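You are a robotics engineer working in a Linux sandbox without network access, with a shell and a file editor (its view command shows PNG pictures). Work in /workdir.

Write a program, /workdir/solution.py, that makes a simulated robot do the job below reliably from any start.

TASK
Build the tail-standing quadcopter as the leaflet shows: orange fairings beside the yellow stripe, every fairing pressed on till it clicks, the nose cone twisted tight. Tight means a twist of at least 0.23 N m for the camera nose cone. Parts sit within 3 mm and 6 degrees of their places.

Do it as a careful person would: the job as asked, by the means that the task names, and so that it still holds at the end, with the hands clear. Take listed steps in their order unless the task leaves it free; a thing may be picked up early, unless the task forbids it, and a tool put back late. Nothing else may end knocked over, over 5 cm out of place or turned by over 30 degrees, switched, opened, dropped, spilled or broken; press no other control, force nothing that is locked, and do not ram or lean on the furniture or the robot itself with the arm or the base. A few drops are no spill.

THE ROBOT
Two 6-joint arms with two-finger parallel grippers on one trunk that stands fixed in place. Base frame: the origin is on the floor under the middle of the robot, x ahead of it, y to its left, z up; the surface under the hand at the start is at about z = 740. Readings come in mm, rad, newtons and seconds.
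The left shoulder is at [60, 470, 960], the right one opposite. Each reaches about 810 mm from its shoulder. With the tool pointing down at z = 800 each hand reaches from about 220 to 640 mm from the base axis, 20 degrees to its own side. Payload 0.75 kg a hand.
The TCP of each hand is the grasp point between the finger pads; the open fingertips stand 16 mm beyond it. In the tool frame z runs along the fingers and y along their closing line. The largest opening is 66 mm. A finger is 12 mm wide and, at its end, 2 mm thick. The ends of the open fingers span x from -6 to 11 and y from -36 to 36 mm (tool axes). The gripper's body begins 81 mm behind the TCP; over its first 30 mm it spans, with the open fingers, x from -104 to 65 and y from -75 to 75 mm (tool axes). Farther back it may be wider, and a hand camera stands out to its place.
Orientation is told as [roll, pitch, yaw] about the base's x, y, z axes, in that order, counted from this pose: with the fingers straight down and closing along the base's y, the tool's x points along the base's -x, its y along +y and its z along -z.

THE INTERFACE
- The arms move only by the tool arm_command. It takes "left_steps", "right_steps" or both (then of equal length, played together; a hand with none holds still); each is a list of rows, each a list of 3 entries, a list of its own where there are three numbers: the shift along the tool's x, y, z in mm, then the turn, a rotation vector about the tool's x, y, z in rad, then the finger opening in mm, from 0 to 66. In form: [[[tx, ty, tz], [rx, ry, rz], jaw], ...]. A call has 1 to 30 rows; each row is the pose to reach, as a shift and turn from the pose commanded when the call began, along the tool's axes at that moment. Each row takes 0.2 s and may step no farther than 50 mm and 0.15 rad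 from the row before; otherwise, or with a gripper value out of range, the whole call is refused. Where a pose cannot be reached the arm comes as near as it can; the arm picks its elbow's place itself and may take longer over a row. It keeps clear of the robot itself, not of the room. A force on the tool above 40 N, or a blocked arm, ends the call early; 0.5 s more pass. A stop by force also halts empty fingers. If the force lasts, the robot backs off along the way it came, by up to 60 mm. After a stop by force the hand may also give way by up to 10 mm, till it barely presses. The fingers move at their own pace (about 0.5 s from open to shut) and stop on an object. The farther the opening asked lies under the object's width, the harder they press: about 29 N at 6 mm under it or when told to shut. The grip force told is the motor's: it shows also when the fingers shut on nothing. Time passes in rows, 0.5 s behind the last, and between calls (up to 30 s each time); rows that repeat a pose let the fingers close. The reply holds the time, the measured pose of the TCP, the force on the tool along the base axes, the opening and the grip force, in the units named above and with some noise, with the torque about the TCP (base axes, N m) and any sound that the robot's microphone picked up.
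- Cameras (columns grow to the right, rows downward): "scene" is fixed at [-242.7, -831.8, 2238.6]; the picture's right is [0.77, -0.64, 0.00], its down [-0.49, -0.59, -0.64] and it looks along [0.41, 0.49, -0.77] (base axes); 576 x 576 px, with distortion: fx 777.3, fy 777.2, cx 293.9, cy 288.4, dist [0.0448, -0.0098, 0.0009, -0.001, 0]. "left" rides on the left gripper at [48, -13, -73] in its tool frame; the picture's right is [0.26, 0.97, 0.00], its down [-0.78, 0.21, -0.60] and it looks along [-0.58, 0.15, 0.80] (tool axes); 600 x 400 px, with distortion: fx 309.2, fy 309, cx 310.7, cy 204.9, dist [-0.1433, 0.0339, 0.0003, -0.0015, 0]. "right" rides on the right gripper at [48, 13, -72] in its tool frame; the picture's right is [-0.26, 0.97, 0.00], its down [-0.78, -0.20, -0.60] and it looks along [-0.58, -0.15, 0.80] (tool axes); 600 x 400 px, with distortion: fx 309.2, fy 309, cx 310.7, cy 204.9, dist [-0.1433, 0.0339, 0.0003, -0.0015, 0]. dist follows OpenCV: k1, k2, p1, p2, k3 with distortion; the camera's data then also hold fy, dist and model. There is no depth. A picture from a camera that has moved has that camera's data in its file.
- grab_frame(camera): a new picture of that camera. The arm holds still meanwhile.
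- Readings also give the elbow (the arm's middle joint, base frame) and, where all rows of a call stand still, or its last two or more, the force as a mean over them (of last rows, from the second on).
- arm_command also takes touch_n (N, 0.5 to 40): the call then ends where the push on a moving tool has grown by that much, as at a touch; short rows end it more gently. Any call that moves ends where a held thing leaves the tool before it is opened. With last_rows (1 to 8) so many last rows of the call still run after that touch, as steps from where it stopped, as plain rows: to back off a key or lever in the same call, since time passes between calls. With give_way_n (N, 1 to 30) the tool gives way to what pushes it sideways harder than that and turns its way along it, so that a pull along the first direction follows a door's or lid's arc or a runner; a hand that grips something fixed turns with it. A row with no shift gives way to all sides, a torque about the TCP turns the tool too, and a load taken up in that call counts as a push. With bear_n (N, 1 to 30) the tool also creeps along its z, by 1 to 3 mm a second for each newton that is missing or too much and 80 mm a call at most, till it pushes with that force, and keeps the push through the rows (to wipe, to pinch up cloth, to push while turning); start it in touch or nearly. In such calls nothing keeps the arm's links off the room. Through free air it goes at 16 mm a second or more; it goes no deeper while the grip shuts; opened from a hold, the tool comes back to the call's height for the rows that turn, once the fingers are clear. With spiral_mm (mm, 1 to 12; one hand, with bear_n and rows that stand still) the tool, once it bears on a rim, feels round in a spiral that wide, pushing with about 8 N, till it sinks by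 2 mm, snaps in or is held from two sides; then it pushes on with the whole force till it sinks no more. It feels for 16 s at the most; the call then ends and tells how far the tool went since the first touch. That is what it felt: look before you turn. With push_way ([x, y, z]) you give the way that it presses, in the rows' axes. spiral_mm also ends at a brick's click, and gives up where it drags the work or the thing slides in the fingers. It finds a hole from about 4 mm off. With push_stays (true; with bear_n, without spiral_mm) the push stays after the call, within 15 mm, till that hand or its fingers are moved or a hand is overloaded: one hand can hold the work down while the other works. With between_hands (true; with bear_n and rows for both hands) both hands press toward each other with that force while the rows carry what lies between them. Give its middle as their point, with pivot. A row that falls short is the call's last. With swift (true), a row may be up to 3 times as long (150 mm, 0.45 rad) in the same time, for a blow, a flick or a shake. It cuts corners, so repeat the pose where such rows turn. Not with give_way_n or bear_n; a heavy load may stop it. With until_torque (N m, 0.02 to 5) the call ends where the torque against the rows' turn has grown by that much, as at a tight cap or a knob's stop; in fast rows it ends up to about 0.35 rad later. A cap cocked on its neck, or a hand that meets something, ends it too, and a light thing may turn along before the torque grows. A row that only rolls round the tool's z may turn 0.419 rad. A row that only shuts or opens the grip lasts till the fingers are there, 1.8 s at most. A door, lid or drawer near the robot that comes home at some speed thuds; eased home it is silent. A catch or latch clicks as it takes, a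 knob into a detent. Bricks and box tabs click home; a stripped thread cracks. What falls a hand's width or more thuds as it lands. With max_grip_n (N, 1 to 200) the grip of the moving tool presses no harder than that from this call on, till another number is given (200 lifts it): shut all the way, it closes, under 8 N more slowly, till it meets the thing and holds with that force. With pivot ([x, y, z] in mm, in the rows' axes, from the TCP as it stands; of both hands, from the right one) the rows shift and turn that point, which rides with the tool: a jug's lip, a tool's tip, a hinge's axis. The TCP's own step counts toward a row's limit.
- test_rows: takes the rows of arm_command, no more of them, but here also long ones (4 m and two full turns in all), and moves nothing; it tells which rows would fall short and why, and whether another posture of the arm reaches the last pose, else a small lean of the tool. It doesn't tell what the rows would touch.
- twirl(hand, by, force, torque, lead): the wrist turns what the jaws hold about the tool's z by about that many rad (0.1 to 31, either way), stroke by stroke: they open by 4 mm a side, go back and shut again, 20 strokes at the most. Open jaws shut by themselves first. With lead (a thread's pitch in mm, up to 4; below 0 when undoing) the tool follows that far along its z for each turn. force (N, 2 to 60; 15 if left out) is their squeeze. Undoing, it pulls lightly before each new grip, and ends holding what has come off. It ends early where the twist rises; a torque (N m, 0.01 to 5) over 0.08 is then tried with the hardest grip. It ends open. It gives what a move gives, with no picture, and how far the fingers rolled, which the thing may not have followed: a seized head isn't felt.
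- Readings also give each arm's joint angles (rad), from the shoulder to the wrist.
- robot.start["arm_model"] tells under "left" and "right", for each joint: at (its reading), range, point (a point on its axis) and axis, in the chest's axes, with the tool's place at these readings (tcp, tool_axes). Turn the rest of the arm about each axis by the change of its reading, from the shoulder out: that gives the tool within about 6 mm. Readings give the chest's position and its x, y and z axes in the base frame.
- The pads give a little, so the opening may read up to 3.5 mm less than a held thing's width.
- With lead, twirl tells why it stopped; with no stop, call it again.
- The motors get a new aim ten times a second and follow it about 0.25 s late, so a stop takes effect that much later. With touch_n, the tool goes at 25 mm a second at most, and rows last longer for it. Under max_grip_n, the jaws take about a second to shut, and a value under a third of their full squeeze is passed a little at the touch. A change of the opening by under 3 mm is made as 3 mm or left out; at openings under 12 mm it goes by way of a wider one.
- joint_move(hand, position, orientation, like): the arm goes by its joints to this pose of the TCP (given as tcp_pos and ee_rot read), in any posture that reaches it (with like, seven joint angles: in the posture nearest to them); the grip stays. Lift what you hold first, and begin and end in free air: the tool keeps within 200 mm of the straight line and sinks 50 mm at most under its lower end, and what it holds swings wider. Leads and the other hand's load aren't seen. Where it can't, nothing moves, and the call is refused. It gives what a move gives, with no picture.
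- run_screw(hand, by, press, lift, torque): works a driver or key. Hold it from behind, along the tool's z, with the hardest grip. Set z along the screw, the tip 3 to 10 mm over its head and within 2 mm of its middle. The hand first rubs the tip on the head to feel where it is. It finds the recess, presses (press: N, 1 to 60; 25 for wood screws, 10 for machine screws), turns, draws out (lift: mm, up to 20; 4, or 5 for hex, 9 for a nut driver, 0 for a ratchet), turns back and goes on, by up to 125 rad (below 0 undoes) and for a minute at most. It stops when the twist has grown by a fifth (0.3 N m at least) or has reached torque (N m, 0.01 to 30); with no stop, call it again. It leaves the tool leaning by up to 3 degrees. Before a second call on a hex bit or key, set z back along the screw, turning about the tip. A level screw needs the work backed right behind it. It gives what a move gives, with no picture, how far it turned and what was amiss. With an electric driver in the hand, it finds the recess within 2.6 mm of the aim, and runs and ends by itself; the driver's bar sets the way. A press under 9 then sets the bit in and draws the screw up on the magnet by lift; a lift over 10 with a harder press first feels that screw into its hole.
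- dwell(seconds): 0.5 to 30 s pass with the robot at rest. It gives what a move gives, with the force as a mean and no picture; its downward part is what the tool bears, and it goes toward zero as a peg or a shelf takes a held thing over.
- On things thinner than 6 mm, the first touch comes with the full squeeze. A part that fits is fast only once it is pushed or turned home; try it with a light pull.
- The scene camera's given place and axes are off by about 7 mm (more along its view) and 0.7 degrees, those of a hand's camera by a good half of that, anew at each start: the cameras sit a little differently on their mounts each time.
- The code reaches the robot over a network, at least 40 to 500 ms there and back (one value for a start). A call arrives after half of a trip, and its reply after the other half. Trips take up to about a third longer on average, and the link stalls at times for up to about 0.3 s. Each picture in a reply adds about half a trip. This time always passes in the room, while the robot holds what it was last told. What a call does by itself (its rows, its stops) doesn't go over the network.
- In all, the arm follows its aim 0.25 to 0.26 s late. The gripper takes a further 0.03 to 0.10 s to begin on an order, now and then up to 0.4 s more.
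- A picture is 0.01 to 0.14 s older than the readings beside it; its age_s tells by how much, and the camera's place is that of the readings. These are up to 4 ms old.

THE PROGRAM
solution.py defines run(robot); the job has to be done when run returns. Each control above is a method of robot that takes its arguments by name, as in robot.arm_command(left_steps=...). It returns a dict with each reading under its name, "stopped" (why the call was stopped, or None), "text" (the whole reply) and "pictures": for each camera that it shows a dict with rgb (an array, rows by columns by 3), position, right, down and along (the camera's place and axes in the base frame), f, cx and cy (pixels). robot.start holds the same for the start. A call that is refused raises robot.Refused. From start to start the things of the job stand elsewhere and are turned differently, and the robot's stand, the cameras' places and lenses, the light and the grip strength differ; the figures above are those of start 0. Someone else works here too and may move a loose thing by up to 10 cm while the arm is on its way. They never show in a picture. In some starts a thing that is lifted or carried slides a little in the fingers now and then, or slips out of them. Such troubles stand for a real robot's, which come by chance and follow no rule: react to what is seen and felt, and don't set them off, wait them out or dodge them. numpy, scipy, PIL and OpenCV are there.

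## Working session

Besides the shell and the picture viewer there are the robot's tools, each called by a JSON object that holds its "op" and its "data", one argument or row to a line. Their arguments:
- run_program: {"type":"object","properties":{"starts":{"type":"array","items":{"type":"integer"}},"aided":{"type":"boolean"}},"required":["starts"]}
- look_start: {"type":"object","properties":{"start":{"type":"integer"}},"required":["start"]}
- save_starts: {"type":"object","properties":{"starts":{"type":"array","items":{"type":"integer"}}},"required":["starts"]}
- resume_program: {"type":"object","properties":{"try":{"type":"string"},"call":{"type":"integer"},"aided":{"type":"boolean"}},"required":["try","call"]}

Start 0 reads:
clock: 0.0
left_tcp_pos: [331.4, 123.2, 1016.4]
left_ee_rot: [0.016, 0.013, -0.004]
left_wrist_force: [-0.2, 0.6, -0.6]
left_moment: [-0.05, 0.02, 0.06]
left_gripper_width: 66.0
left_grasp_force: 0.0
left_joint angles: [0.906, 0.297, 0.0, 1.318, 0.0, 1.548, 0.902]
left_elbow: [148.9, 356.0, 1229.0]
right_tcp_pos: [356.6, -216.8, 1017.4]
right_ee_rot: [-0.012, 0.016, 0.004]
right_wrist_force: [-0.9, -0.9, -0.5]
right_moment: [-0.05, -0.03, -0.01]
right_gripper_width: 66.0
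right_grasp_force: 0.1
right_joint angles: [0.707, 0.124, 0.0, 1.559, 0.002, 1.48, 0.702]
right_elbow: [133.1, -408.1, 1250.1]
chest position: [-0.1, 0.1, 960.0]
chest axes: [[1.0, 0.0, 0.0], [0.0, 1.0, 0.0], [0.0, 0.0, 1.0]]
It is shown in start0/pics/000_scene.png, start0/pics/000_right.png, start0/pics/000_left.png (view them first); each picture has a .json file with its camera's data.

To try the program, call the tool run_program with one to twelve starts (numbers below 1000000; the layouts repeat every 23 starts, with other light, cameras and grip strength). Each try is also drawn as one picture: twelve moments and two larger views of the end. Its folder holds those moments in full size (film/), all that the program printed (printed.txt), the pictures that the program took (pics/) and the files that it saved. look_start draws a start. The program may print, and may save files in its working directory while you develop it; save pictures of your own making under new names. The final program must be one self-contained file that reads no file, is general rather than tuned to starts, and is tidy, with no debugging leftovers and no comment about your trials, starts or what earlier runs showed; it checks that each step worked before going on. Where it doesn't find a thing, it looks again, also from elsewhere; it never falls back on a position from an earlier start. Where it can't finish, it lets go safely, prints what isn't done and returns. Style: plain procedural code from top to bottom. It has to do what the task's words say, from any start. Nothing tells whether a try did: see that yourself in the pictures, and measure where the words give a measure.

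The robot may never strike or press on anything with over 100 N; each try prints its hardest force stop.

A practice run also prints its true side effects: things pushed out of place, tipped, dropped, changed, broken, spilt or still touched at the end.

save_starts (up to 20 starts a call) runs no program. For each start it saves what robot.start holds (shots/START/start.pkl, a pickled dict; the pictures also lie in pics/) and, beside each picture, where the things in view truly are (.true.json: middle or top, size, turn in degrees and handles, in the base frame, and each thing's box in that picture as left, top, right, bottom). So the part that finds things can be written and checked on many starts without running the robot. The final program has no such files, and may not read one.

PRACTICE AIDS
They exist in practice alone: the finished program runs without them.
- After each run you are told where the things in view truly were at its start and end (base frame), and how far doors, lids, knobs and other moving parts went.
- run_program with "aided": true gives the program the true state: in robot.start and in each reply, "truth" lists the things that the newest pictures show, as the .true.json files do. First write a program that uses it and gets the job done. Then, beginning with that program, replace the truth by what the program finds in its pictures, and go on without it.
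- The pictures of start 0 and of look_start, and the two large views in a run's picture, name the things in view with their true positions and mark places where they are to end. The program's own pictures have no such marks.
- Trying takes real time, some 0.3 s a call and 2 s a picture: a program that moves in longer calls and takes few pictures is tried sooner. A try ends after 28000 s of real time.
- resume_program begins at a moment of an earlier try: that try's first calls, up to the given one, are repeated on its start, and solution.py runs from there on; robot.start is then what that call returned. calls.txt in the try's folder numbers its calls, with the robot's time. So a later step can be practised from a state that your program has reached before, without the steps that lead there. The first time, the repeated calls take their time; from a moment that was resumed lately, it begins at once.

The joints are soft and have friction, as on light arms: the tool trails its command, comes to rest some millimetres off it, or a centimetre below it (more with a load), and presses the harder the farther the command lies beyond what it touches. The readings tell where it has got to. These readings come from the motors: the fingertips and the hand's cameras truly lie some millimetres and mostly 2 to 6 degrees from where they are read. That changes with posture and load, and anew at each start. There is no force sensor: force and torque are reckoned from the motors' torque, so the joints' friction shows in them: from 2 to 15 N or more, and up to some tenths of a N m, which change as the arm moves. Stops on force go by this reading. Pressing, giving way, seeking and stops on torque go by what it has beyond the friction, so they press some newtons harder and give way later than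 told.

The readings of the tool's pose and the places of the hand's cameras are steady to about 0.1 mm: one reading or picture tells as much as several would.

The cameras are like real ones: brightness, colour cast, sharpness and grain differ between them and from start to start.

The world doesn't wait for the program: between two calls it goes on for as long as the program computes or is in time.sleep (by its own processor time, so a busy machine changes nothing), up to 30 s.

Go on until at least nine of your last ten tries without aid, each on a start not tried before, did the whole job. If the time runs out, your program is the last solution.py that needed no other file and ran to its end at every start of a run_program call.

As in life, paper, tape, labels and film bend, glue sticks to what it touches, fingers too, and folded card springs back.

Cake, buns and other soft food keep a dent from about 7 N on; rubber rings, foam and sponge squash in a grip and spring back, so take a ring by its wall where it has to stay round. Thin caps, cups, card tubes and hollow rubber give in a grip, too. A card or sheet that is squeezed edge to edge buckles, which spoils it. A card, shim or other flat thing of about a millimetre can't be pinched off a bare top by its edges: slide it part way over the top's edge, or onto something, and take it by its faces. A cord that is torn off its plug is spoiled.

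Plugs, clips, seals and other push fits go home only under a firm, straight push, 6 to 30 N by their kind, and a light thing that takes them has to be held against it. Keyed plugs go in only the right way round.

```bash
cd /workdir; ls -laR . | head -50; cat start0/pics/*.json; nproc; free -g; python3 -c "import sys, numpy, scipy, cv2; print(sys.version, numpy.__version__, scipy.__version__, cv2.__version__)"
```

```text
.:
total 16
drwxr-xr-x  4 agent agent 4096 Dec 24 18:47 .
drwxr-xr-x 22 root  root  4096 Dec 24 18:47 ..
drwxr-xr-x  2 agent agent 4096 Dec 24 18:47 pics
drwxr-xr-x  3 agent agent 4096 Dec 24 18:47 start0

./pics:
total 8
drwxr-xr-x 2 agent agent 4096 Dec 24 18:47 .
drwxr-xr-x 4 agent agent 4096 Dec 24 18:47 ..

./start0:
total 12
drwxr-xr-x 3 agent agent 4096 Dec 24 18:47 .
drwxr-xr-x 4 agent agent 4096 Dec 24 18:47 ..
drwxr-xr-x 2 agent agent 4096 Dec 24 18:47 pics

./start0/pics:
total 1124
drwxr-xr-x 2 agent agent   4096 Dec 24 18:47 .
drwxr-xr-x 3 agent agent   4096 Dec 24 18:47 ..
-rw-r--r-- 1 agent agent    273 Jan  1  1970 000_left.json
-rw-r--r-- 1 agent agent 306804 Jan  1  1970 000_left.png
-rw-r--r-- 1 agent agent    278 Jan  1  1970 000_right.json
-rw-r--r-- 1 agent agent 317614 Jan  1  1970 000_right.png
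-rw-r--r-- 1 agent agent    271 Jan  1  1970 000_scene.json
-rw-r--r-- 1 agent agent 502205 Jan  1  1970 000_scene.png
{"position": [283.7, 109.1, 1089.0], "right": [-0.2536, 0.9671, 0.02], "down": [0.7842, 0.1935, 0.5896], "along": [0.5663, 0.1651, -0.8074], "f": 309.2, "cx": 310.7, "cy": 204.9, "fy": 309.0, "dist": [-0.1433, 0.0339, 0.0003, -0.0015, 0], "model": "radial", "age_s": 0.031}{"position": [309.7, -204.1, 1090.9], "right": [0.2503, 0.9681, -0.0156], "down": [0.7865, -0.1939, 0.5864], "along": [0.5647, -0.1591, -0.8099], "f": 309.2, "cx": 310.7, "cy": 204.9, "fy": 309.0, "dist": [-0.1433, 0.0339, 0.0003, -0.0015, 0], "model": "radial", "age_s": 0.038}{"position": [-242.7, -831.8, 2238.6], "right": [0.769, -0.6393, 0.0], "down": [-0.4905, -0.59, -0.6414], "along": [0.41, 0.4932, -0.7672], "f": 777.3, "cx": 293.9, "cy": 288.4, "fy": 777.2, "dist": [0.0448, -0.0098, 0.0009, -0.001, 0], "model": "radial", "age_s": 0.021}2
               total        used        free      shared  buff/cache   available
Mem:               3           0           3           0           0           3
Swap:              0           0           0
3.13.15 (main, Aug  5 2026, 12:25:43) [GCC 15.3.0] 2.3.5 1.16.1 4.12.0
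```

View /workdir/start0/pics/000_scene.png

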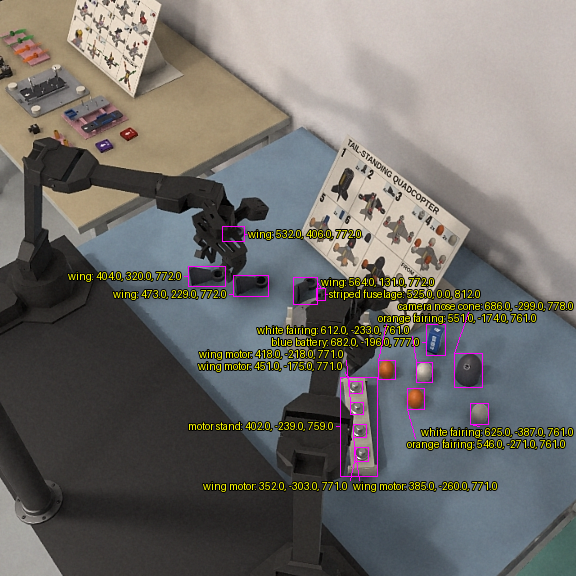

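View /workdir/start0/pics/000_right.png

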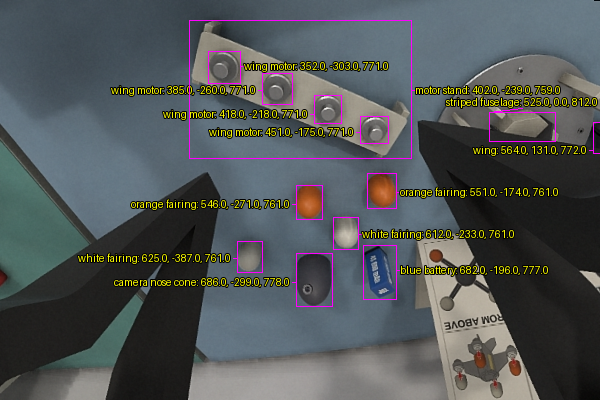

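View /workdir/start0/pics/000_left.png

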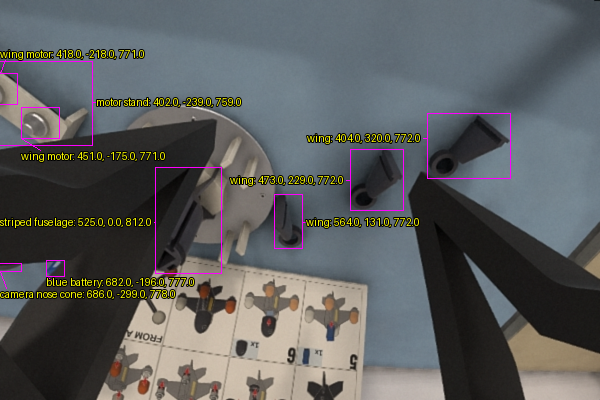

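{"op": "save_starts", "data": {
  "starts": [0,1,2,3,4,5,6,7,8,9,10,11]
}}

```text
shots/0: start.pkl, pics/000_scene.true.json, pics/000_right.true.json, pics/000_left.true.json
shots/1: start.pkl, pics/000_scene.true.json, pics/000_right.true.json, pics/000_left.true.json
shots/2: start.pkl, pics/000_scene.true.json, pics/000_right.true.json, pics/000_left.true.json
shots/3: start.pkl, pics/000_scene.true.json, pics/000_right.true.json, pics/000_left.true.json
shots/4: start.pkl, pics/000_scene.true.json, pics/000_right.true.json, pics/000_left.true.json
shots/5: start.pkl, pics/000_scene.true.json, pics/000_right.true.json, pics/000_left.true.json
shots/6: start.pkl, pics/000_scene.true.json, pics/000_right.true.json, pics/000_left.true.json
shots/7: start.pkl, pics/000_scene.true.json, pics/000_right.true.json, pics/000_left.true.json
shots/8: start.pkl, pics/000_scene.true.json, pics/000_right.true.json, pics/000_left.true.json
shots/9: start.pkl, pics/000_scene.true.json, pics/000_right.true.json, pics/000_left.true.json
shots/10: start.pkl, pics/000_scene.true.json, pics/000_right.true.json, pics/000_left.true.json
shots/11: start.pkl, pics/000_scene.true.json, pics/000_right.true.json, pics/000_left.true.json
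```

{"op": "look_start", "data": {
  "start": 1
}}

```text
clock: 0.0
left_tcp_pos: [263.4, 120.2, 1070.4]
left_ee_rot: [0.019, 0.012, -0.005]
left_wrist_force: [0.3, -0.6, -0.2]
left_moment: [0.01, -0.05, -0.01]
left_gripper_width: 66.1
left_grasp_force: 0.1
left_joint angles: [1.044, 0.173, 0.0, 1.314, 0.002, 1.677, 1.038]
left_elbow: [115.9, 374.9, 1245.1]
right_tcp_pos: [308.8, -733.4, 1008.8]
right_ee_rot: [0.019, 0.019, -0.002]
right_wrist_force: [-0.1, 0.5, 0.4]
right_moment: [0.04, 0.01, -0.02]
right_gripper_width: 66.1
right_grasp_force: 0.1
right_joint angles: [-0.813, 0.04, 0.0, 1.693, 0.0, 1.435, -0.812]
right_elbow: [109.0, -521.9, 1256.9]
chest position: [-0.0, 0.0, 959.9]
chest axes: [[1.0, 0.0, 0.0], [0.0, 1.0, 0.0], [0.0, 0.0, 1.0]]
pictures: runs/002_start1/pics/000_scene.png, runs/002_start1/pics/000_right.png, runs/002_start1/pics/000_left.png
```

```bash
cd /workdir; ls -R shots/0; cat shots/0/pics/000_scene.true.json; echo; python3 -c "
import pickle, numpy as np
s=pickle.load(open('shots/0/start.pkl','rb'))
for k,v in s.items():
    if k=='pictures':
        for c,p in v.items():
            print(c,{a:(b if a!='rgb' else b.shape) for a,b in p.items()})
    else: print(k,v)
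"
```

```text
shots/0:
pics
start.pkl

shots/0/pics:
000_left.json
000_left.png
000_left.true.json
000_right.json
000_right.png
000_right.true.json
000_scene.json
000_scene.png
000_scene.true.json
{"time_s": 0.0, "things": [{"name": "wing", "centre": [564.0, 131.0, 772.0], "size": [90.0, 33.0, 64.0], "yaw": 19.0, "tilt": 0, "foot_top_z": [740.0, 804.0], "box": [293, 277, 317, 304]}, {"name": "wing motor", "centre": [451.0, -175.0, 771.0], "size": [28.0, 28.0, 49.0], "yaw": -38.0, "tilt": 0, "foot_top_z": [747.0, 796.0], "box": [349, 381, 362, 393]}, {"name": "wing", "centre": [473.0, 229.0, 772.0], "size": [90.0, 33.0, 64.0], "yaw": -7.0, "tilt": 0, "foot_top_z": [740.0, 804.0], "box": [233, 275, 268, 296]}, {"name": "wing motor", "centre": [418.0, -218.0, 771.0], "size": [28.0, 28.0, 49.0], "yaw": -38.0, "tilt": 0, "foot_top_z": [747.0, 796.0], "box": [350, 402, 363, 414]}, {"name": "wing", "centre": [404.0, 320.0, 772.0], "size": [90.0, 33.0, 64.0], "yaw": -17.0, "tilt": 0, "foot_top_z": [740.0, 804.0], "box": [188, 266, 225, 286]}, {"name": "wing motor", "centre": [385.0, -260.0, 771.0], "size": [28.0, 28.0, 49.0], "yaw": -38.0, "tilt": 0, "foot_top_z": [747.0, 796.0], "box": [353, 424, 366, 437]}, {"name": "wing", "centre": [532.0, 406.0, 772.0], "size": [90.0, 33.0, 64.0], "yaw": -8.0, "tilt": 0, "foot_top_z": [740.0, 804.0], "box": [222, 226, 244, 241]}, {"name": "wing motor", "centre": [352.0, -303.0, 771.0], "size": [28.0, 28.0, 49.0], "yaw": -38.0, "tilt": 0, "foot_top_z": [747.0, 796.0], "box": [354, 447, 368, 461]}, {"name": "blue battery", "centre": [682.0, -196.0, 777.0], "size": [28.0, 28.0, 74.0], "yaw": -67.0, "tilt": 0, "foot_top_z": [740.0, 814.0], "box": [426, 324, 445, 355]}, {"name": "white fairing", "centre": [612.0, -233.0, 761.0], "size": [35.0,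 35.0, 42.0], "yaw": 1.0, "tilt": 0, "foot_top_z": [740.0, 782.0], "box": [416, 362, 432, 382]}, {"name": "white fairing", "centre": [625.0, -387.0, 761.0], "size": [35.0, 35.0, 42.0], "yaw": -30.0, "tilt": 0, "foot_top_z": [740.0, 782.0], "box": [470, 403, 488, 424]}, {"name": "orange fairing", "centre": [551.0, -174.0, 761.0], "size": [35.0, 35.0, 42.0], "yaw": 14.0, "tilt": 0, "foot_top_z": [740.0, 782.0], "box": [378, 360, 395, 379]}, {"name": "orange fairing", "centre": [546.0, -271.0, 761.0], "size": [35.0, 35.0, 42.0], "yaw": 6.0, "tilt": 0, "foot_top_z": [740.0, 782.0], "box": [407, 388, 424, 409]}, {"name": "camera nose cone", "centre": [686.0, -299.0, 778.0], "size": [56.0, 56.0, 76.0], "yaw": -77.0, "tilt": 0, "foot_top_z": [740.0, 816.0], "box": [454, 353, 482, 387]}, {"name": "motor stand", "centre": [402.0, -239.0, 759.0], "size": [220.0, 60.0, 38.0], "yaw": -128.0, "tilt": 0, "foot_top_z": [740.0, 778.0], "box": [340, 377, 377, 476]}, {"name": "striped fuselage", "centre": [525.0, 0.0, 812.0], "size": [67.0, 67.0, 131.0], "yaw": -90.0, "tilt": 0, "foot_top_z": [746.0, 877.0], "box": [316, 288, 325, 300]}]}
stopped None
text clock: 0.0
left_tcp_pos: [331.4, 123.2, 1016.4]
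left_ee_rot: [0.016, 0.013, -0.004]
left_wrist_force: [-0.2, 0.6, -0.6]
left_moment: [-0.05, 0.02, 0.06]
left_gripper_width: 66.0
left_grasp_force: 0.0
left_joint angles: [0.906, 0.297, 0.0, 1.318, 0.0, 1.548, 0.902]
left_elbow: [148.9, 356.0, 1229.0]
right_tcp_pos: [356.6, -216.8, 1017.4]
right_ee_rot: [-0.012, 0.016, 0.004]
right_wrist_force: [-0.9, -0.9, -0.5]
right_moment: [-0.05, -0.03, -0.01]
right_gripper_width: 66.0
right_grasp_force: 0.1
right_joint angles: [0.707, 0.124, 0.0, 1.559, 0.002, 1.48, 0.702]
right_elbow: [133.1, -408.1, 1250.1]
chest position: [-0.1, 0.1, 960.0]
chest axes: [[1.0, 0.0, 0.0], [0.0, 1.0, 0.0], [0.0, 0.0, 1.0]]
clock 0.0
left_tcp_pos [331.4, 123.2, 1016.4]
left_ee_rot [0.016, 0.013, -0.004]
left_wrist_force [-0.2, 0.6, -0.6]
left_moment [-0.05, 0.02, 0.06]
left_gripper_width 66.0
left_grasp_force 0.0
left_joint angles [0.906, 0.297, 0.0, 1.318, 0.0, 1.548, 0.902]
left_elbow [148.9, 356.0, 1229.0]
right_tcp_pos [356.6, -216.8, 1017.4]
right_ee_rot [-0.012, 0.016, 0.004]
right_wrist_force [-0.9, -0.9, -0.5]
right_moment [-0.05, -0.03, -0.01]
right_gripper_width 66.0
right_grasp_force 0.1
right_joint angles [0.707, 0.124, 0.0, 1.559, 0.002, 1.48, 0.702]
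right_elbow [133.1, -408.1, 1250.1]
chest position [-0.1, 0.1, 960.0]
chest axes [[1.0, 0.0, 0.0], [0.0, 1.0, 0.0], [0.0, 0.0, 1.0]]
scene {'position': array([-242.7, -831.8, 2238.6]), 'right': array([ 0.769 , -0.6393,  0.    ]), 'down': array([-0.4905, -0.59  , -0.6414]), 'along': array([ 0.41  ,  0.4932, -0.7672]), 'f': 777.3, 'cx': 293.9, 'cy': 288.4, 'fy': 777.2, 'dist': array([ 0.0448, -0.0098,  0.0009, -0.001 ,  0.    ]), 'model': 'radial', 'age_s': 0.021, 'rgb': (576, 576, 3)}
right {'position': array([ 309.7, -204.1, 1090.9]), 'right': array([ 0.2503,  0.9681, -0.0156]), 'down': array([ 0.7865, -0.1939,  0.5864]), 'along': array([ 0.5647, -0.1591, -0.8099]), 'f': 309.2, 'cx': 310.7, 'cy': 204.9, 'fy': 309.0, 'dist': array([-0.1433,  0.0339,  0.0003, -0.0015,  0.    ]), 'model': 'radial', 'age_s': 0.038, 'rgb': (400, 600, 3)}
left {'position': array([ 283.7,  109.1, 1089. ]), 'right': array([-0.2536,  0.9671,  0.02  ]), 'down': array([0.7842, 0.1935, 0.5896]), 'along': array([ 0.5663,  0.1651, -0.8074]), 'f': 309.2, 'cx': 310.7, 'cy': 204.9, 'fy': 309.0, 'dist': array([-0.1433,  0.0339,  0.0003, -0.0015,  0.    ]), 'model': 'radial', 'age_s': 0.031, 'rgb': (400, 600, 3)}
arm_model {'left': {'at': [0.90635, 0.29688, 0.0, 1.31772, 0.00087, 1.54846, 0.90199], 'range': [[-3.05433, 3.05433], [-1.81514, 1.22173], [0.0, 0.0], [0.03491, 3.10669], [-3.05433, 3.05433], [-1.8326, 2.19911], [-3.05433, 3.05433]], 'point': [[60.0, 470.0, -48.0], [60.0, 470.0, 0.0], [60.0, 470.0, 0.0], [149.2, 356.1, 269.5], [272.4, 198.8, 260.7], [334.0, 120.1, 256.3], [332.6, 121.9, 151.6]], 'axis': [[0.0, 0.0, -1.0], [0.7872, 0.6166, 0.0], [0.0, 0.0, 0.0], [0.7872, 0.6166, 0.0], [-0.616, 0.7865, 0.0437], [0.7872, 0.6167, -0.0008], [0.0138, -0.0163, 0.9998]], 'slides': [False, False, False, False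, False, False, False], 'tcp': [331.4, 123.4, 56.6], 'tool_axes': [[-0.9999, 0.0034, 0.013], [0.0037, 0.9999, 0.0163], [-0.013, 0.0163, -0.9998]]}, 'right': {'at': [0.70633, 0.12305, 0.0, 1.5584, 0.00105, 1.48056, 0.7011], 'range': [[-3.05433, 3.05433], [-1.81514, 1.22173], [0.0, 0.0], [0.03491, 3.10669], [-3.05433, 3.05433], [-1.8326, 2.19911], [-3.05433, 3.05433]], 'point': [[60.0, -470.0, -48.1], [60.0, -470.0, 0.0], [60.0, -470.0, 0.0], [133.0, -407.7, 290.4], [284.2, -278.7, 268.3], [359.8, -214.2, 257.2], [358.1, -215.5, 152.5]], 'axis': [[0.0, 0.0, 1.0], [-0.649, 0.7608, 0.0], [0.0, 0.0, 0.0], [-0.649, 0.7608, 0.0], [0.7561, 0.645, -0.1106], [-0.6489, 0.7608, 0.001], [-0.0163, -0.0125, -0.9998]], 'slides': [False, False, False, False, False, False, False], 'tcp': [356.6, -216.7, 57.5], 'tool_axes': [[-0.9999, -0.0042, 0.0155], [-0.0044, 0.9999, -0.0125], [-0.0155, -0.0125, -0.9998]]}}
```

View /workdir/runs/002_start1/pics/000_scene.png

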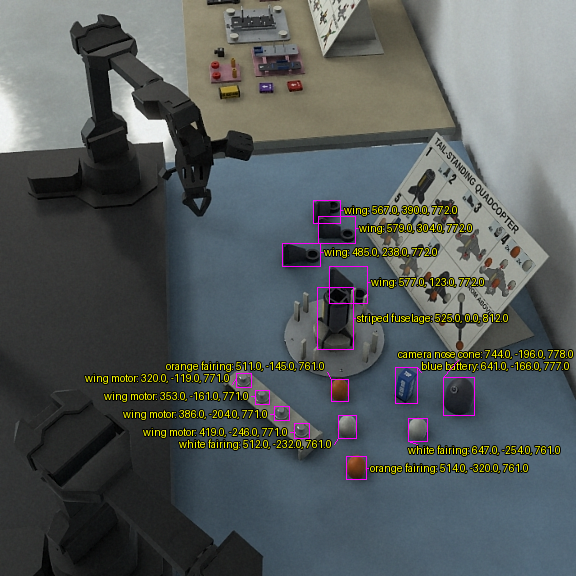

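```bash
cd /workdir; mkdir -p v; python3 -c "
import pickle, numpy as np, json, cv2
ims=[]
for i in range(12):
    s=pickle.load(open(f'shots/{i}/start.pkl','rb'))
    p=s['pictures']['scene']
    ims.append(p['rgb'])
    print(i, p['position'], p['along'], p['f'], s['left_tcp_pos'], s['right_tcp_pos'], s['pictures']['left']['f'], s['pictures']['left']['dist'])
    T={}
    for c in ['scene','left','right']:
        for t in json.load(open(f'shots/{i}/pics/000_{c}.true.json'))['things']:
            T[(t['name'],tuple(t['centre']))]=t
    for k in sorted(T): print('   ',k[0],T[k]['centre'],T[k]['yaw'],T[k]['size'])
for j in range(2):
    a=np.vstack([np.hstack(ims[6*j:6*j+3]),np.hstack(ims[6*j+3:6*j+6])])
    cv2.imwrite(f'v/m{j}.png',a[...,::-1])
" | head -150
```

```text
0 [-242.7 -831.8 2238.6] [ 0.41    0.4932 -0.7672] 777.3 [331.4, 123.2, 1016.4] [356.6, -216.8, 1017.4] 309.2 [-0.1433  0.0339  0.0003 -0.0015  0.    ]
    blue battery [682.0, -196.0, 777.0] -67.0 [28.0, 28.0, 74.0]
    camera nose cone [686.0, -299.0, 778.0] -77.0 [56.0, 56.0, 76.0]
    motor stand [402.0, -239.0, 759.0] -128.0 [220.0, 60.0, 38.0]
    orange fairing [546.0, -271.0, 761.0] 6.0 [35.0, 35.0, 42.0]
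    orange fairing [551.0, -174.0, 761.0] 14.0 [35.0, 35.0, 42.0]
    striped fuselage [525.0, 0.0, 812.0] -90.0 [67.0, 67.0, 131.0]
    white fairing [612.0, -233.0, 761.0] 1.0 [35.0, 35.0, 42.0]
    white fairing [625.0, -387.0, 761.0] -30.0 [35.0, 35.0, 42.0]
    wing [404.0, 320.0, 772.0] -17.0 [90.0, 33.0, 64.0]
    wing [473.0, 229.0, 772.0] -7.0 [90.0, 33.0, 64.0]
    wing [532.0, 406.0, 772.0] -8.0 [90.0, 33.0, 64.0]
    wing [564.0, 131.0, 772.0] 19.0 [90.0, 33.0, 64.0]
    wing motor [352.0, -303.0, 771.0] -38.0 [28.0, 28.0, 49.0]
    wing motor [385.0, -260.0, 771.0] -38.0 [28.0, 28.0, 49.0]
    wing motor [418.0, -218.0, 771.0] -38.0 [28.0, 28.0, 49.0]
    wing motor [451.0, -175.0, 771.0] -38.0 [28.0, 28.0, 49.0]
1 [  305.  -1029.   2062.3] [ 0.0899  0.659  -0.7468] 777.3 [263.4, 120.2, 1070.4] [308.8, -733.4, 1008.8] 309.2 [-0.1433  0.0339  0.0003 -0.0015  0.    ]
    blue battery [641.0, -166.0, 777.0] -46.0 [28.0, 28.0, 74.0]
    camera nose cone [744.0, -196.0, 778.0] -64.0 [56.0, 56.0, 76.0]
    orange fairing [511.0, -145.0, 761.0] -5.0 [35.0, 35.0, 42.0]
    orange fairing [514.0, -320.0, 761.0] -28.0 [35.0, 35.0, 42.0]
    scrap tray [545.0, -980.0, 752.0] -90.0 [130.0, 100.0, 25.0]
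    striped fuselage [525.0, 0.0, 812.0] -90.0 [67.0, 67.0, 131.0]
    white fairing [512.0, -232.0, 761.0] 28.0 [35.0, 35.0, 42.0]
    white fairing [647.0, -254.0, 761.0] 18.0 [35.0, 35.0, 42.0]
    wing [485.0, 238.0, 772.0] 11.0 [90.0, 33.0, 64.0]
    wing [567.0, 390.0, 772.0] 41.0 [90.0, 33.0, 64.0]
    wing [577.0, 123.0, 772.0] -33.0 [90.0, 33.0, 64.0]
    wing [579.0, 304.0, 772.0] -6.0 [90.0, 33.0, 64.0]
    wing motor [320.0, -119.0, 771.0] 38.0 [28.0, 28.0, 49.0]
    wing motor [353.0, -161.0, 771.0] 38.0 [28.0, 28.0, 49.0]
    wing motor [386.0, -204.0, 771.0] 38.0 [28.0, 28.0, 49.0]
    wing motor [419.0, -246.0, 771.0] 38.0 [28.0, 28.0, 49.0]
2 [ 305.6 -698.  1495.6] [ 0.1437  0.7231 -0.6756] 574.7 [261.8, 124.8, 1092.2] [261.9, -123.3, 1095.1] 309.2 [-0.1433  0.0339  0.0003 -0.0015  0.    ]
    blue battery [652.0, -194.0, 777.0] -31.0 [28.0, 28.0, 74.0]
    camera nose cone [698.0, -263.0, 778.0] -80.0 [56.0, 56.0, 76.0]
    motor stand [387.0, -150.0, 759.0] -75.0 [220.0, 60.0, 38.0]
    orange fairing [507.0, -242.0, 761.0] 9.0 [35.0, 35.0, 42.0]
    orange fairing [610.0, -89.0, 761.0] -12.0 [35.0, 35.0, 42.0]
    striped fuselage [525.0, 0.0, 812.0] -90.0 [67.0, 67.0, 131.0]
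    white fairing [487.0, -312.0, 761.0] 13.0 [35.0, 35.0, 42.0]
    white fairing [512.0, -179.0, 761.0] -35.0 [35.0, 35.0, 42.0]
    wing [455.0, 301.0, 772.0] -3.0 [90.0, 33.0, 64.0]
    wing [553.0, 206.0, 772.0] 18.0 [90.0, 33.0, 64.0]
    wing [558.0, 116.0, 772.0] 1.0 [90.0, 33.0, 64.0]
    wing [653.0, 295.0, 772.0] 30.0 [90.0, 33.0, 64.0]
    wing motor [366.0, -72.0, 771.0] 15.0 [28.0, 28.0, 49.0]
    wing motor [380.0, -124.0, 771.0] 15.0 [28.0, 28.0, 49.0]
    wing motor [394.0, -176.0, 771.0] 15.0 [28.0, 28.0, 49.0]
    wing motor [408.0, -228.0, 771.0] 15.0 [28.0, 28.0, 49.0]
3 [ 243.5  392.  1685.2] [ 0.2078 -0.4323 -0.8774] 602.2 [345.0, 74.6, 1015.8] [285.0, -210.9, 1124.2] 309.2 [-0.1433  0.0339  0.0003 -0.0015  0.    ]
    blue battery [670.0, -306.0, 777.0] -26.0 [28.0, 28.0, 74.0]
    camera nose cone [742.0, -315.0, 778.0] -84.0 [56.0, 56.0, 76.0]
    motor stand [498.0, -327.0, 759.0] -93.0 [220.0, 60.0, 38.0]
    orange fairing [594.0, -291.0, 761.0] 6.0 [35.0, 35.0, 42.0]
    orange fairing [637.0, -405.0, 761.0] -1.0 [35.0, 35.0, 42.0]
    striped fuselage [525.0, -100.0, 812.0] -90.0 [67.0, 67.0, 131.0]
    white fairing [604.0, -479.0, 761.0] -29.0 [35.0, 35.0, 42.0]
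    white fairing [642.0, -232.0, 761.0] 27.0 [35.0, 35.0, 42.0]
    wing [493.0, 62.0, 772.0] 19.0 [90.0, 33.0, 64.0]
    wing [536.0, 310.0, 772.0] 7.0 [90.0, 33.0, 64.0]
    wing [543.0, 201.0, 772.0] 6.0 [90.0, 33.0, 64.0]
    wing [552.0, 133.0, 772.0] 7.0 [90.0, 33.0, 64.0]
    wing motor [494.0, -408.0, 771.0] -3.0 [28.0, 28.0, 49.0]
    wing motor [496.0, -354.0, 771.0] -3.0 [28.0, 28.0, 49.0]
    wing motor [499.0, -300.0, 771.0] -3.0 [28.0, 28.0, 49.0]
    wing motor [502.0, -246.0, 771.0] -3.0 [28.0, 28.0, 49.0]
4 [-135.4  512.9 1993.5] [ 0.4385 -0.3892 -0.8101] 723.3 [329.3, 128.3, 1015.9] [372.8, -187.8, 1016.7] 309.2 [-0.1433  0.0339  0.0003 -0.0015  0.    ]
    blue battery [633.0, -116.0, 777.0] -31.0 [28.0, 28.0, 74.0]
    camera nose cone [722.0, -230.0, 778.0] -85.0 [56.0, 56.0, 76.0]
    motor stand [398.0, -225.0, 759.0] -79.0 [220.0, 60.0, 38.0]
    orange fairing [541.0, -186.0, 761.0] -6.0 [35.0, 35.0, 42.0]
    orange fairing [568.0, -260.0, 761.0] 4.0 [35.0, 35.0, 42.0]
    striped fuselage [525.0, 0.0, 812.0] -90.0 [67.0, 67.0, 131.0]
    white fairing [624.0, -238.0, 761.0] -10.0 [35.0, 35.0, 42.0]
    white fairing [692.0, -352.0, 761.0] 18.0 [35.0, 35.0, 42.0]
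    wing [468.0, 154.0, 772.0] -32.0 [90.0, 33.0, 64.0]
    wing [514.0, 309.0, 772.0] -4.0 [90.0, 33.0, 64.0]
    wing [519.0, 402.0, 772.0] 7.0 [90.0, 33.0, 64.0]
    wing [546.0, 243.0, 772.0] 7.0 [90.0, 33.0, 64.0]
    wing motor [382.0, -145.0, 771.0] 11.0 [28.0, 28.0, 49.0]
    wing motor [393.0, -198.0, 771.0] 11.0 [28.0, 28.0, 49.0]
    wing motor [403.0, -251.0, 771.0] 11.0 [28.0, 28.0, 49.0]
    wing motor [414.0, -304.0, 771.0] 11.0 [28.0, 28.0, 49.0]
5 [ 385.9  774.  1441.9] [ 0.1089 -0.775  -0.6225] 577.2 [270.9, 102.5, 1086.3] [361.6, -208.2, 1017.4] 309.2 [-0.1433  0.0339  0.0003 -0.0015  0.    ]
    blue battery [682.0, -186.0, 777.0] -64.0 [28.0, 28.0, 74.0]
    camera nose cone [692.0, -262.0, 778.0] -86.0 [56.0, 56.0, 76.0]
    motor stand [388.0, -255.0, 759.0] -61.0 [220.0, 60.0, 38.0]
    orange fairing [584.0, -258.0, 761.0] 24.0 [35.0, 35.0, 42.0]
    orange fairing [618.0, -174.0, 761.0] -27.0 [35.0, 35.0, 42.0]
    striped fuselage [525.0, 0.0, 812.0] -90.0 [67.0, 67.0, 131.0]
    white fairing [522.0, -156.0, 761.0] -19.0 [35.0, 35.0, 42.0]
    white fairing [634.0, -365.0, 761.0] 27.0 [35.0, 35.0, 42.0]
    wing [501.0, 263.0, 772.0] 11.0 [90.0, 33.0, 64.0]
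    wing [538.0, 354.0, 772.0] 2.0 [90.0, 33.0, 64.0]
    wing [609.0, 235.0, 772.0] 4.0 [90.0, 33.0, 64.0]
    wing [620.0, 151.0, 772.0] -18.0 [90.0, 33.0, 64.0]
    wing motor [348.0, -184.0, 771.0] 29.0 [28.0, 28.0, 49.0]
    wing motor [374.0, -232.0, 771.0] 29.0 [28.0, 28.0, 49.0]
    wing motor [401.0, -279.0, 771.0] 29.0 [28.0, 28.0, 49.0]
    wing motor [427.0, -326.0, 771.0] 29.0 [28.0, 28.0, 49.0]
6 [ 280.1  824.3 1360.5] [ 0.2195 -0.8156 -0.5353] 553.7 [280.7, 72.0, 1083.3] [309.7, -734.2, 1069.6] 309.2 [-0.1433  0.0339  0.0003 -0.0015  0.    ]
    blue battery [680.0, -55.0, 777.0] -67.0 [28.0, 28.0, 74.0]
    camera nose cone [678.0, -189.0, 778.0] -73.0 [56.0, 56.0, 76.0]
    orange fairing [585.0, -321.0, 761.0] 37.0 [35.0, 35.0, 42.0]
    orange fairing [633.0, -112.0, 761.0] 31.0 [35.0, 35.0, 42.0]
    striped fuselage [525.0, 0.0, 812.0] -90.0 [67.0, 67.0, 131.0]
    white fairing [500.0, -263.0, 761.0] -18.0 [35.0, 35.0, 42.0]
    white fairing [569.0, -222.0, 761.0] 29.0 [35.0, 35.0, 42.0]
    wing [437.0, 233.0, 772.0] -1.0 [90.0, 33.0, 64.0]
    wing [440.0, 158.0, 772.0] -28.0 [90.0, 33.0, 64.0]
    wing [543.0, 391.0, 772.0] 28.0 [90.0, 33.0, 64.0]
    wing [554.0, 243.0, 772.0] -9.0 [90.0, 33.0, 64.0]
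    wing motor [366.0, -152.0, 771.0] 20.0 [28.0, 28.0, 49.0]
    wing motor [384.0, -202.0, 771.0] 20.0 [28.0, 28.0, 49.0]
    wing motor [403.0, -253.0, 771.0] 20.0 [28.0, 28.0, 49.0]
    wing motor [422.0, -304.0, 771.0] 20.0 [28.0, 28.0, 49.0]
7 [ 334.6 -570.2 1650.1] [ 0.1515  0.5693 -0.808 ] 555.5 [270.2, 104.1, 1084.3] [351.4, -225.5, 1017.3] 309.2 [-0.1433  0.0339  0.0003 -0.0015  0.    ]
    blue battery [662.0, -153.0, 777.0] -15.0 [28.0, 28.0, 74.0]
    camera nose cone [649.0, -291.0, 778.0] -70.0 [56.0, 56.0, 76.0]
    motor stand [422.0, -204.0, 759.0] -112.0 [220.0, 60.0, 38.0]
    orange fairing [536.0, -302.0, 761.0] 15.0 [35.0, 35.0, 42.0]
    orange fairing [574.0, -153.0, 761.0] -2.0 [35.0, 35.0, 42.0]
    striped fuselage [525.0, 0.0, 812.0] -90.0 [67.0, 67.0, 131.0]
    white fairing [498.0, -364.0, 761.0] -8.0 [35.0, 35.0, 42.0]
    white fairing [528.0, -246.0, 761.0] -4.0 [35.0, 35.0, 42.0]
    wing [428.0, 209.0, 772.0] -9.0 [90.0, 33.0, 64.0]
    wing [430.0, 287.0, 772.0] 19.0 [90.0, 33.0, 64.0]
    wing [568.0, 129.0, 772.0] -24.0 [90.0, 33.0, 64.0]
    wing [599.0, 374.0, 772.0] -7.0 [90.0, 33.0, 64.0]
    wing motor [391.0, -279.0, 771.0] -22.0 [28.0, 28.0, 49.0]
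    wing motor [412.0, -229.0, 771.0] -22.0 [28.0, 28.0, 49.0]
    wing motor [432.0, -179.0, 771.0] -22.0 [28.0, 28.0, 49.0]
    wing motor [452.0, -129.0, 771.0] -22.0 [28.0, 28.0, 49.0]
8 [ 178.2 -830.6 1713.6] [ 0.2483  0.6687 -0.7008] 746.5 [336.1, 107.6, 1015.9] [306.7, -734.6, 1005.8] 309.2 [-0.1433  0.0339  0.0003 -0.0015  0.    ]
    blue battery [641.0, -121.0, 777.0] -55.0 [28.0, 28.0, 74.0]
    camera nose cone [738.0, -232.0, 778.0] -129.0 [56.0, 56.0, 76.0]
    motor stand [414.0, -227.0, 759.0] -92.0 [220.0, 60.0, 38.0]
    orange fairing [511.0, -179.0, 761.0] 30.0 [35.0, 35.0, 42.0]
    orange fairing [601.0, -327.0, 761.0] -30.0 [35.0, 35.0, 42.0]
    striped fuselage [525.0, 0.0, 812.0] -90.0 [67.0, 67.0, 131.0]
    white fairing [584.0, -405.0, 761.0] -28.0 [35.0, 35.0, 42.0]
    white fairing [605.0, -233.0, 761.0] -13.0 [35.0, 35.0, 42.0]
    wing [437.0, 128.0, 772.0] -13.0 [90.0, 33.0, 64.0]
    wing [446.0, 296.0, 772.0] 2.0 [90.0, 33.0, 64.0]
    wing [521.0, 229.0, 772.0] -21.0 [90.0, 33.0, 64.0]
    wing [526.0, 404.0, 772.0] -10.0 [90.0, 33.0, 64.0]
    wing motor [411.0, -308.0, 771.0] -2.0 [28.0, 28.0, 49.0]
    wing motor [413.0, -254.0, 771.0] -2.0 [28.0, 28.0, 49.0]
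```

View /workdir/v/m0.png

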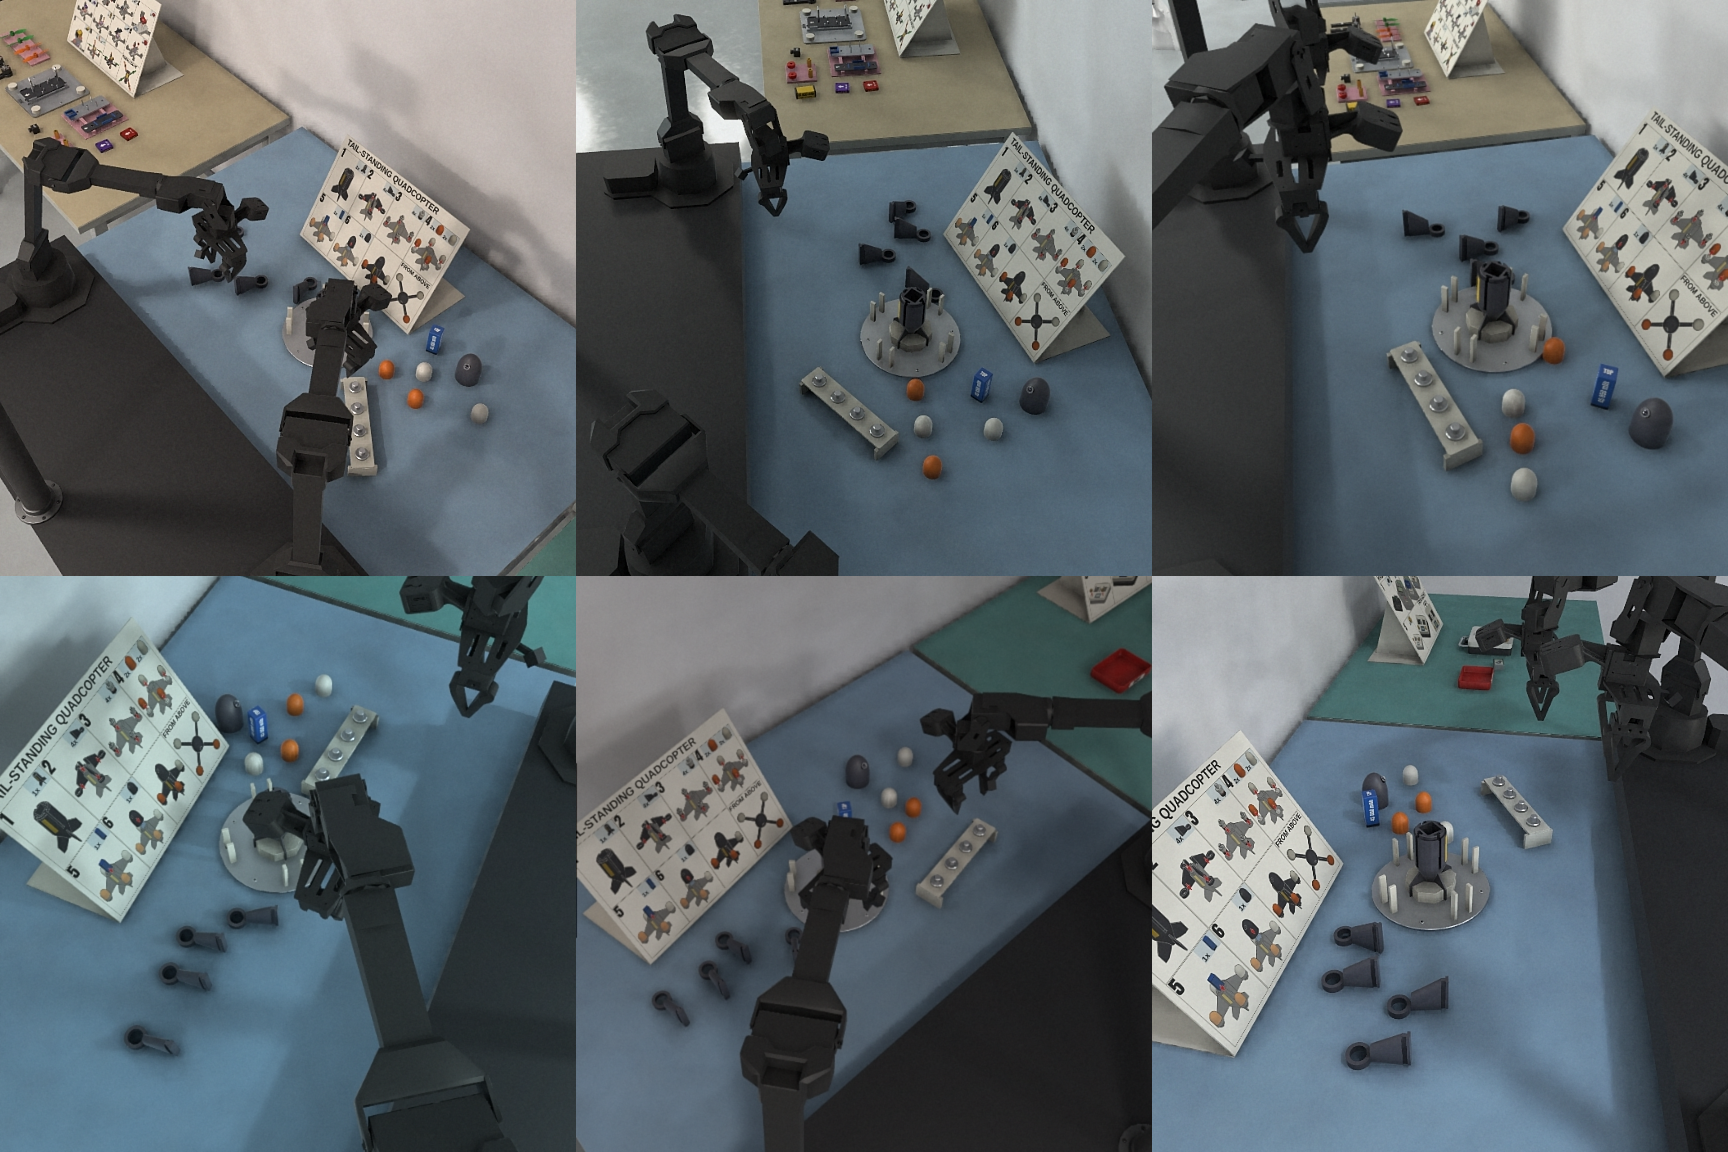

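{"op": "save_starts", "data": {
  "starts": [12,13,14,15,16,17,18,19,20,21,22,23,24,26]
}}

```text
shots/12: start.pkl, pics/000_scene.true.json, pics/000_right.true.json, pics/000_left.true.json
shots/13: start.pkl, pics/000_scene.true.json, pics/000_right.true.json, pics/000_left.true.json
shots/14: start.pkl, pics/000_scene.true.json, pics/000_right.true.json, pics/000_left.true.json
shots/15: start.pkl, pics/000_scene.true.json, pics/000_right.true.json, pics/000_left.true.json
shots/16: start.pkl, pics/000_scene.true.json, pics/000_right.true.json, pics/000_left.true.json
shots/17: start.pkl, pics/000_scene.true.json, pics/000_right.true.json, pics/000_left.true.json
shots/18: start.pkl, pics/000_scene.true.json, pics/000_right.true.json, pics/000_left.true.json
shots/19: start.pkl, pics/000_scene.true.json, pics/000_right.true.json, pics/000_left.true.json
shots/20: start.pkl, pics/000_scene.true.json, pics/000_right.true.json, pics/000_left.true.json
shots/21: start.pkl, pics/000_scene.true.json, pics/000_right.true.json, pics/000_left.true.json
shots/22: start.pkl, pics/000_scene.true.json, pics/000_right.true.json, pics/000_left.true.json
shots/23: start.pkl, pics/000_scene.true.json, pics/000_right.true.json, pics/000_left.true.json
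shots/24: start.pkl, pics/000_scene.true.json, pics/000_right.true.json, pics/000_left.true.json
shots/26: start.pkl, pics/000_scene.true.json, pics/000_right.true.json, pics/000_left.true.json
```

```bash
cd /workdir; python3 -c "
import pickle, numpy as np, json, cv2
ims=[]
for i in list(range(25))+[26]:
    s=pickle.load(open(f'shots/{i}/start.pkl','rb'))
    p=s['pictures']['scene']
    ims.append(p['rgb'])
    T={}
    for c in ['scene','left','right']:
        for t in json.load(open(f'shots/{i}/pics/000_{c}.true.json'))['things']:
            T[(t['name'],tuple(t['centre']))]=t
    f=[(T[k]['centre'],T[k]['yaw']) for k in T if 'fusel' in k[0]]
    print(i, p['rgb'].shape, s['left_tcp_pos'], s['right_tcp_pos'], s['chest position'], f, sorted(set(k[0] for k in T)-{'wing','wing motor','blue battery','camera nose cone','orange fairing','white fairing','striped fuselage','motor stand'}), s['pictures']['left']['f'])
    for n in ['wing','wing motor','blue battery','camera nose cone','orange fairing','white fairing']:
        pass
for j in range(1,4):
    a=np.vstack([np.hstack(ims[6*j:6*j+3]),np.hstack(ims[6*j+3:6*j+6])])
    cv2.imwrite(f'v/m{j}.png',a[...,::-1])
"
```

```text
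0 (576, 576, 3) [331.4, 123.2, 1016.4] [356.6, -216.8, 1017.4] [-0.1, 0.1, 960.0] [([525.0, 0.0, 812.0], -90.0)] [] 309.2
1 (576, 576, 3) [263.4, 120.2, 1070.4] [308.8, -733.4, 1008.8] [-0.0, 0.0, 959.9] [([525.0, 0.0, 812.0], -90.0)] ['scrap tray'] 309.2
2 (576, 576, 3) [261.8, 124.8, 1092.2] [261.9, -123.3, 1095.1] [0.0, 0.2, 959.9] [([525.0, 0.0, 812.0], -90.0)] [] 309.2
3 (576, 576, 3) [345.0, 74.6, 1015.8] [285.0, -210.9, 1124.2] [-0.2, -0.0, 960.0] [([525.0, -100.0, 812.0], -90.0)] [] 309.2
4 (576, 576, 3) [329.3, 128.3, 1015.9] [372.8, -187.8, 1016.7] [0.2, 0.2, 960.0] [([525.0, 0.0, 812.0], -90.0)] [] 309.2
5 (576, 576, 3) [270.9, 102.5, 1086.3] [361.6, -208.2, 1017.4] [0.0, 0.2, 959.9] [([525.0, 0.0, 812.0], -90.0)] [] 309.2
6 (576, 576, 3) [280.7, 72.0, 1083.3] [309.7, -734.2, 1069.6] [-0.1, 0.1, 960.0] [([525.0, 0.0, 812.0], -90.0)] [] 309.2
7 (576, 576, 3) [270.2, 104.1, 1084.3] [351.4, -225.5, 1017.3] [0.0, -0.2, 959.9] [([525.0, 0.0, 812.0], -90.0)] [] 309.2
8 (576, 576, 3) [336.1, 107.6, 1015.9] [306.7, -734.6, 1005.8] [0.1, -0.3, 960.1] [([525.0, 0.0, 812.0], -90.0)] [] 309.2
9 (576, 576, 3) [318.8, 153.6, 1066.2] [305.8, -177.9, 1104.0] [-0.0, -0.1, 960.0] [([525.0, 0.0, 812.0], -90.0)] [] 309.2
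10 (576, 576, 3) [325.4, 139.4, 1016.7] [320.6, -147.5, 1060.9] [0.1, -0.1, 960.1] [([525.0, 0.0, 812.0], -90.0)] [] 309.2
11 (576, 576, 3) [340.1, 93.6, 1016.0] [303.1, -183.6, 1109.5] [-0.0, -0.0, 960.1] [([525.0, 0.0, 812.0], -90.0)] [] 309.2
12 (576, 576, 3) [334.9, 112.1, 1015.8] [363.6, -205.4, 1042.2] [0.2, 0.2, 960.2] [([525.0, 0.0, 812.0], -90.0)] [] 309.2
13 (576, 576, 3) [280.6, 72.6, 1076.1] [313.5, -731.0, 1068.1] [0.1, -0.1, 960.0] [([525.0, 0.0, 812.0], -90.0)] [] 309.2
14 (576, 576, 3) [275.5, 89.8, 1079.0] [310.4, -169.5, 1054.3] [-0.1, -0.0, 960.1] [([525.0, 0.0, 812.0], -90.0)] [] 309.2
15 (576, 576, 3) [329.5, 127.7, 1016.4] [322.4, -719.0, 1010.0] [-0.1, -0.0, 960.0] [([525.0, 0.0, 812.0], -90.0)] ['scrap tray'] 309.2
16 (576, 576, 3) [278.7, 79.2, 1072.0] [367.9, -197.3, 1016.9] [0.0, -0.2, 960.2] [([525.0, 0.0, 812.0], -90.0)] [] 309.2
17 (576, 576, 3) [349.1, 51.2, 1014.6] [373.2, -269.6, 1078.9] [-0.0, -0.1, 959.9] [([525.0, -100.0, 812.0], -90.0)] [] 309.2
18 (576, 576, 3) [339.2, 98.8, 1015.7] [309.2, -732.8, 1008.5] [0.1, -0.1, 959.9] [([525.0, 0.0, 812.0], -90.0)] [] 309.2
19 (576, 576, 3) [337.6, 104.5, 1016.2] [308.2, -735.7, 1079.3] [-0.0, 0.1, 960.0] [([525.0, 0.0, 812.0], -90.0)] [] 309.2
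20 (576, 576, 3) [373.7, 187.0, 1017.0] [321.0, -147.6, 1017.3] [0.2, -0.1, 960.0] [([525.0, 0.0, 812.0], -90.0)] [] 309.2
21 (576, 576, 3) [334.2, 114.4, 1016.1] [354.3, -221.0, 1041.8] [0.0, 0.1, 959.8] [([525.0, 0.0, 812.0], -90.0)] [] 309.2
22 (576, 576, 3) [324.3, 141.8, 1017.0] [318.1, -726.1, 1072.5] [-0.1, 0.1, 960.1] [([525.0, 0.0, 812.0], -90.0)] [] 309.2
23 (576, 576, 3) [328.0, 133.2, 1045.3] [360.4, -210.2, 1017.5] [-0.0, 0.0, 960.1] [([525.0, 0.0, 812.0], -90.0)] [] 309.2
24 (576, 576, 3) [278.0, 80.3, 1077.0] [267.6, -109.6, 1072.6] [0.1, 0.1, 959.8] [([525.0, 0.0, 812.0], -90.0)] [] 309.2
26 (576, 576, 3) [286.0, 42.6, 1057.0] [381.3, -295.6, 1078.7] [0.1, 0.1, 959.9] [([525.0, -100.0, 812.0], -90.0)] [] 309.2
```

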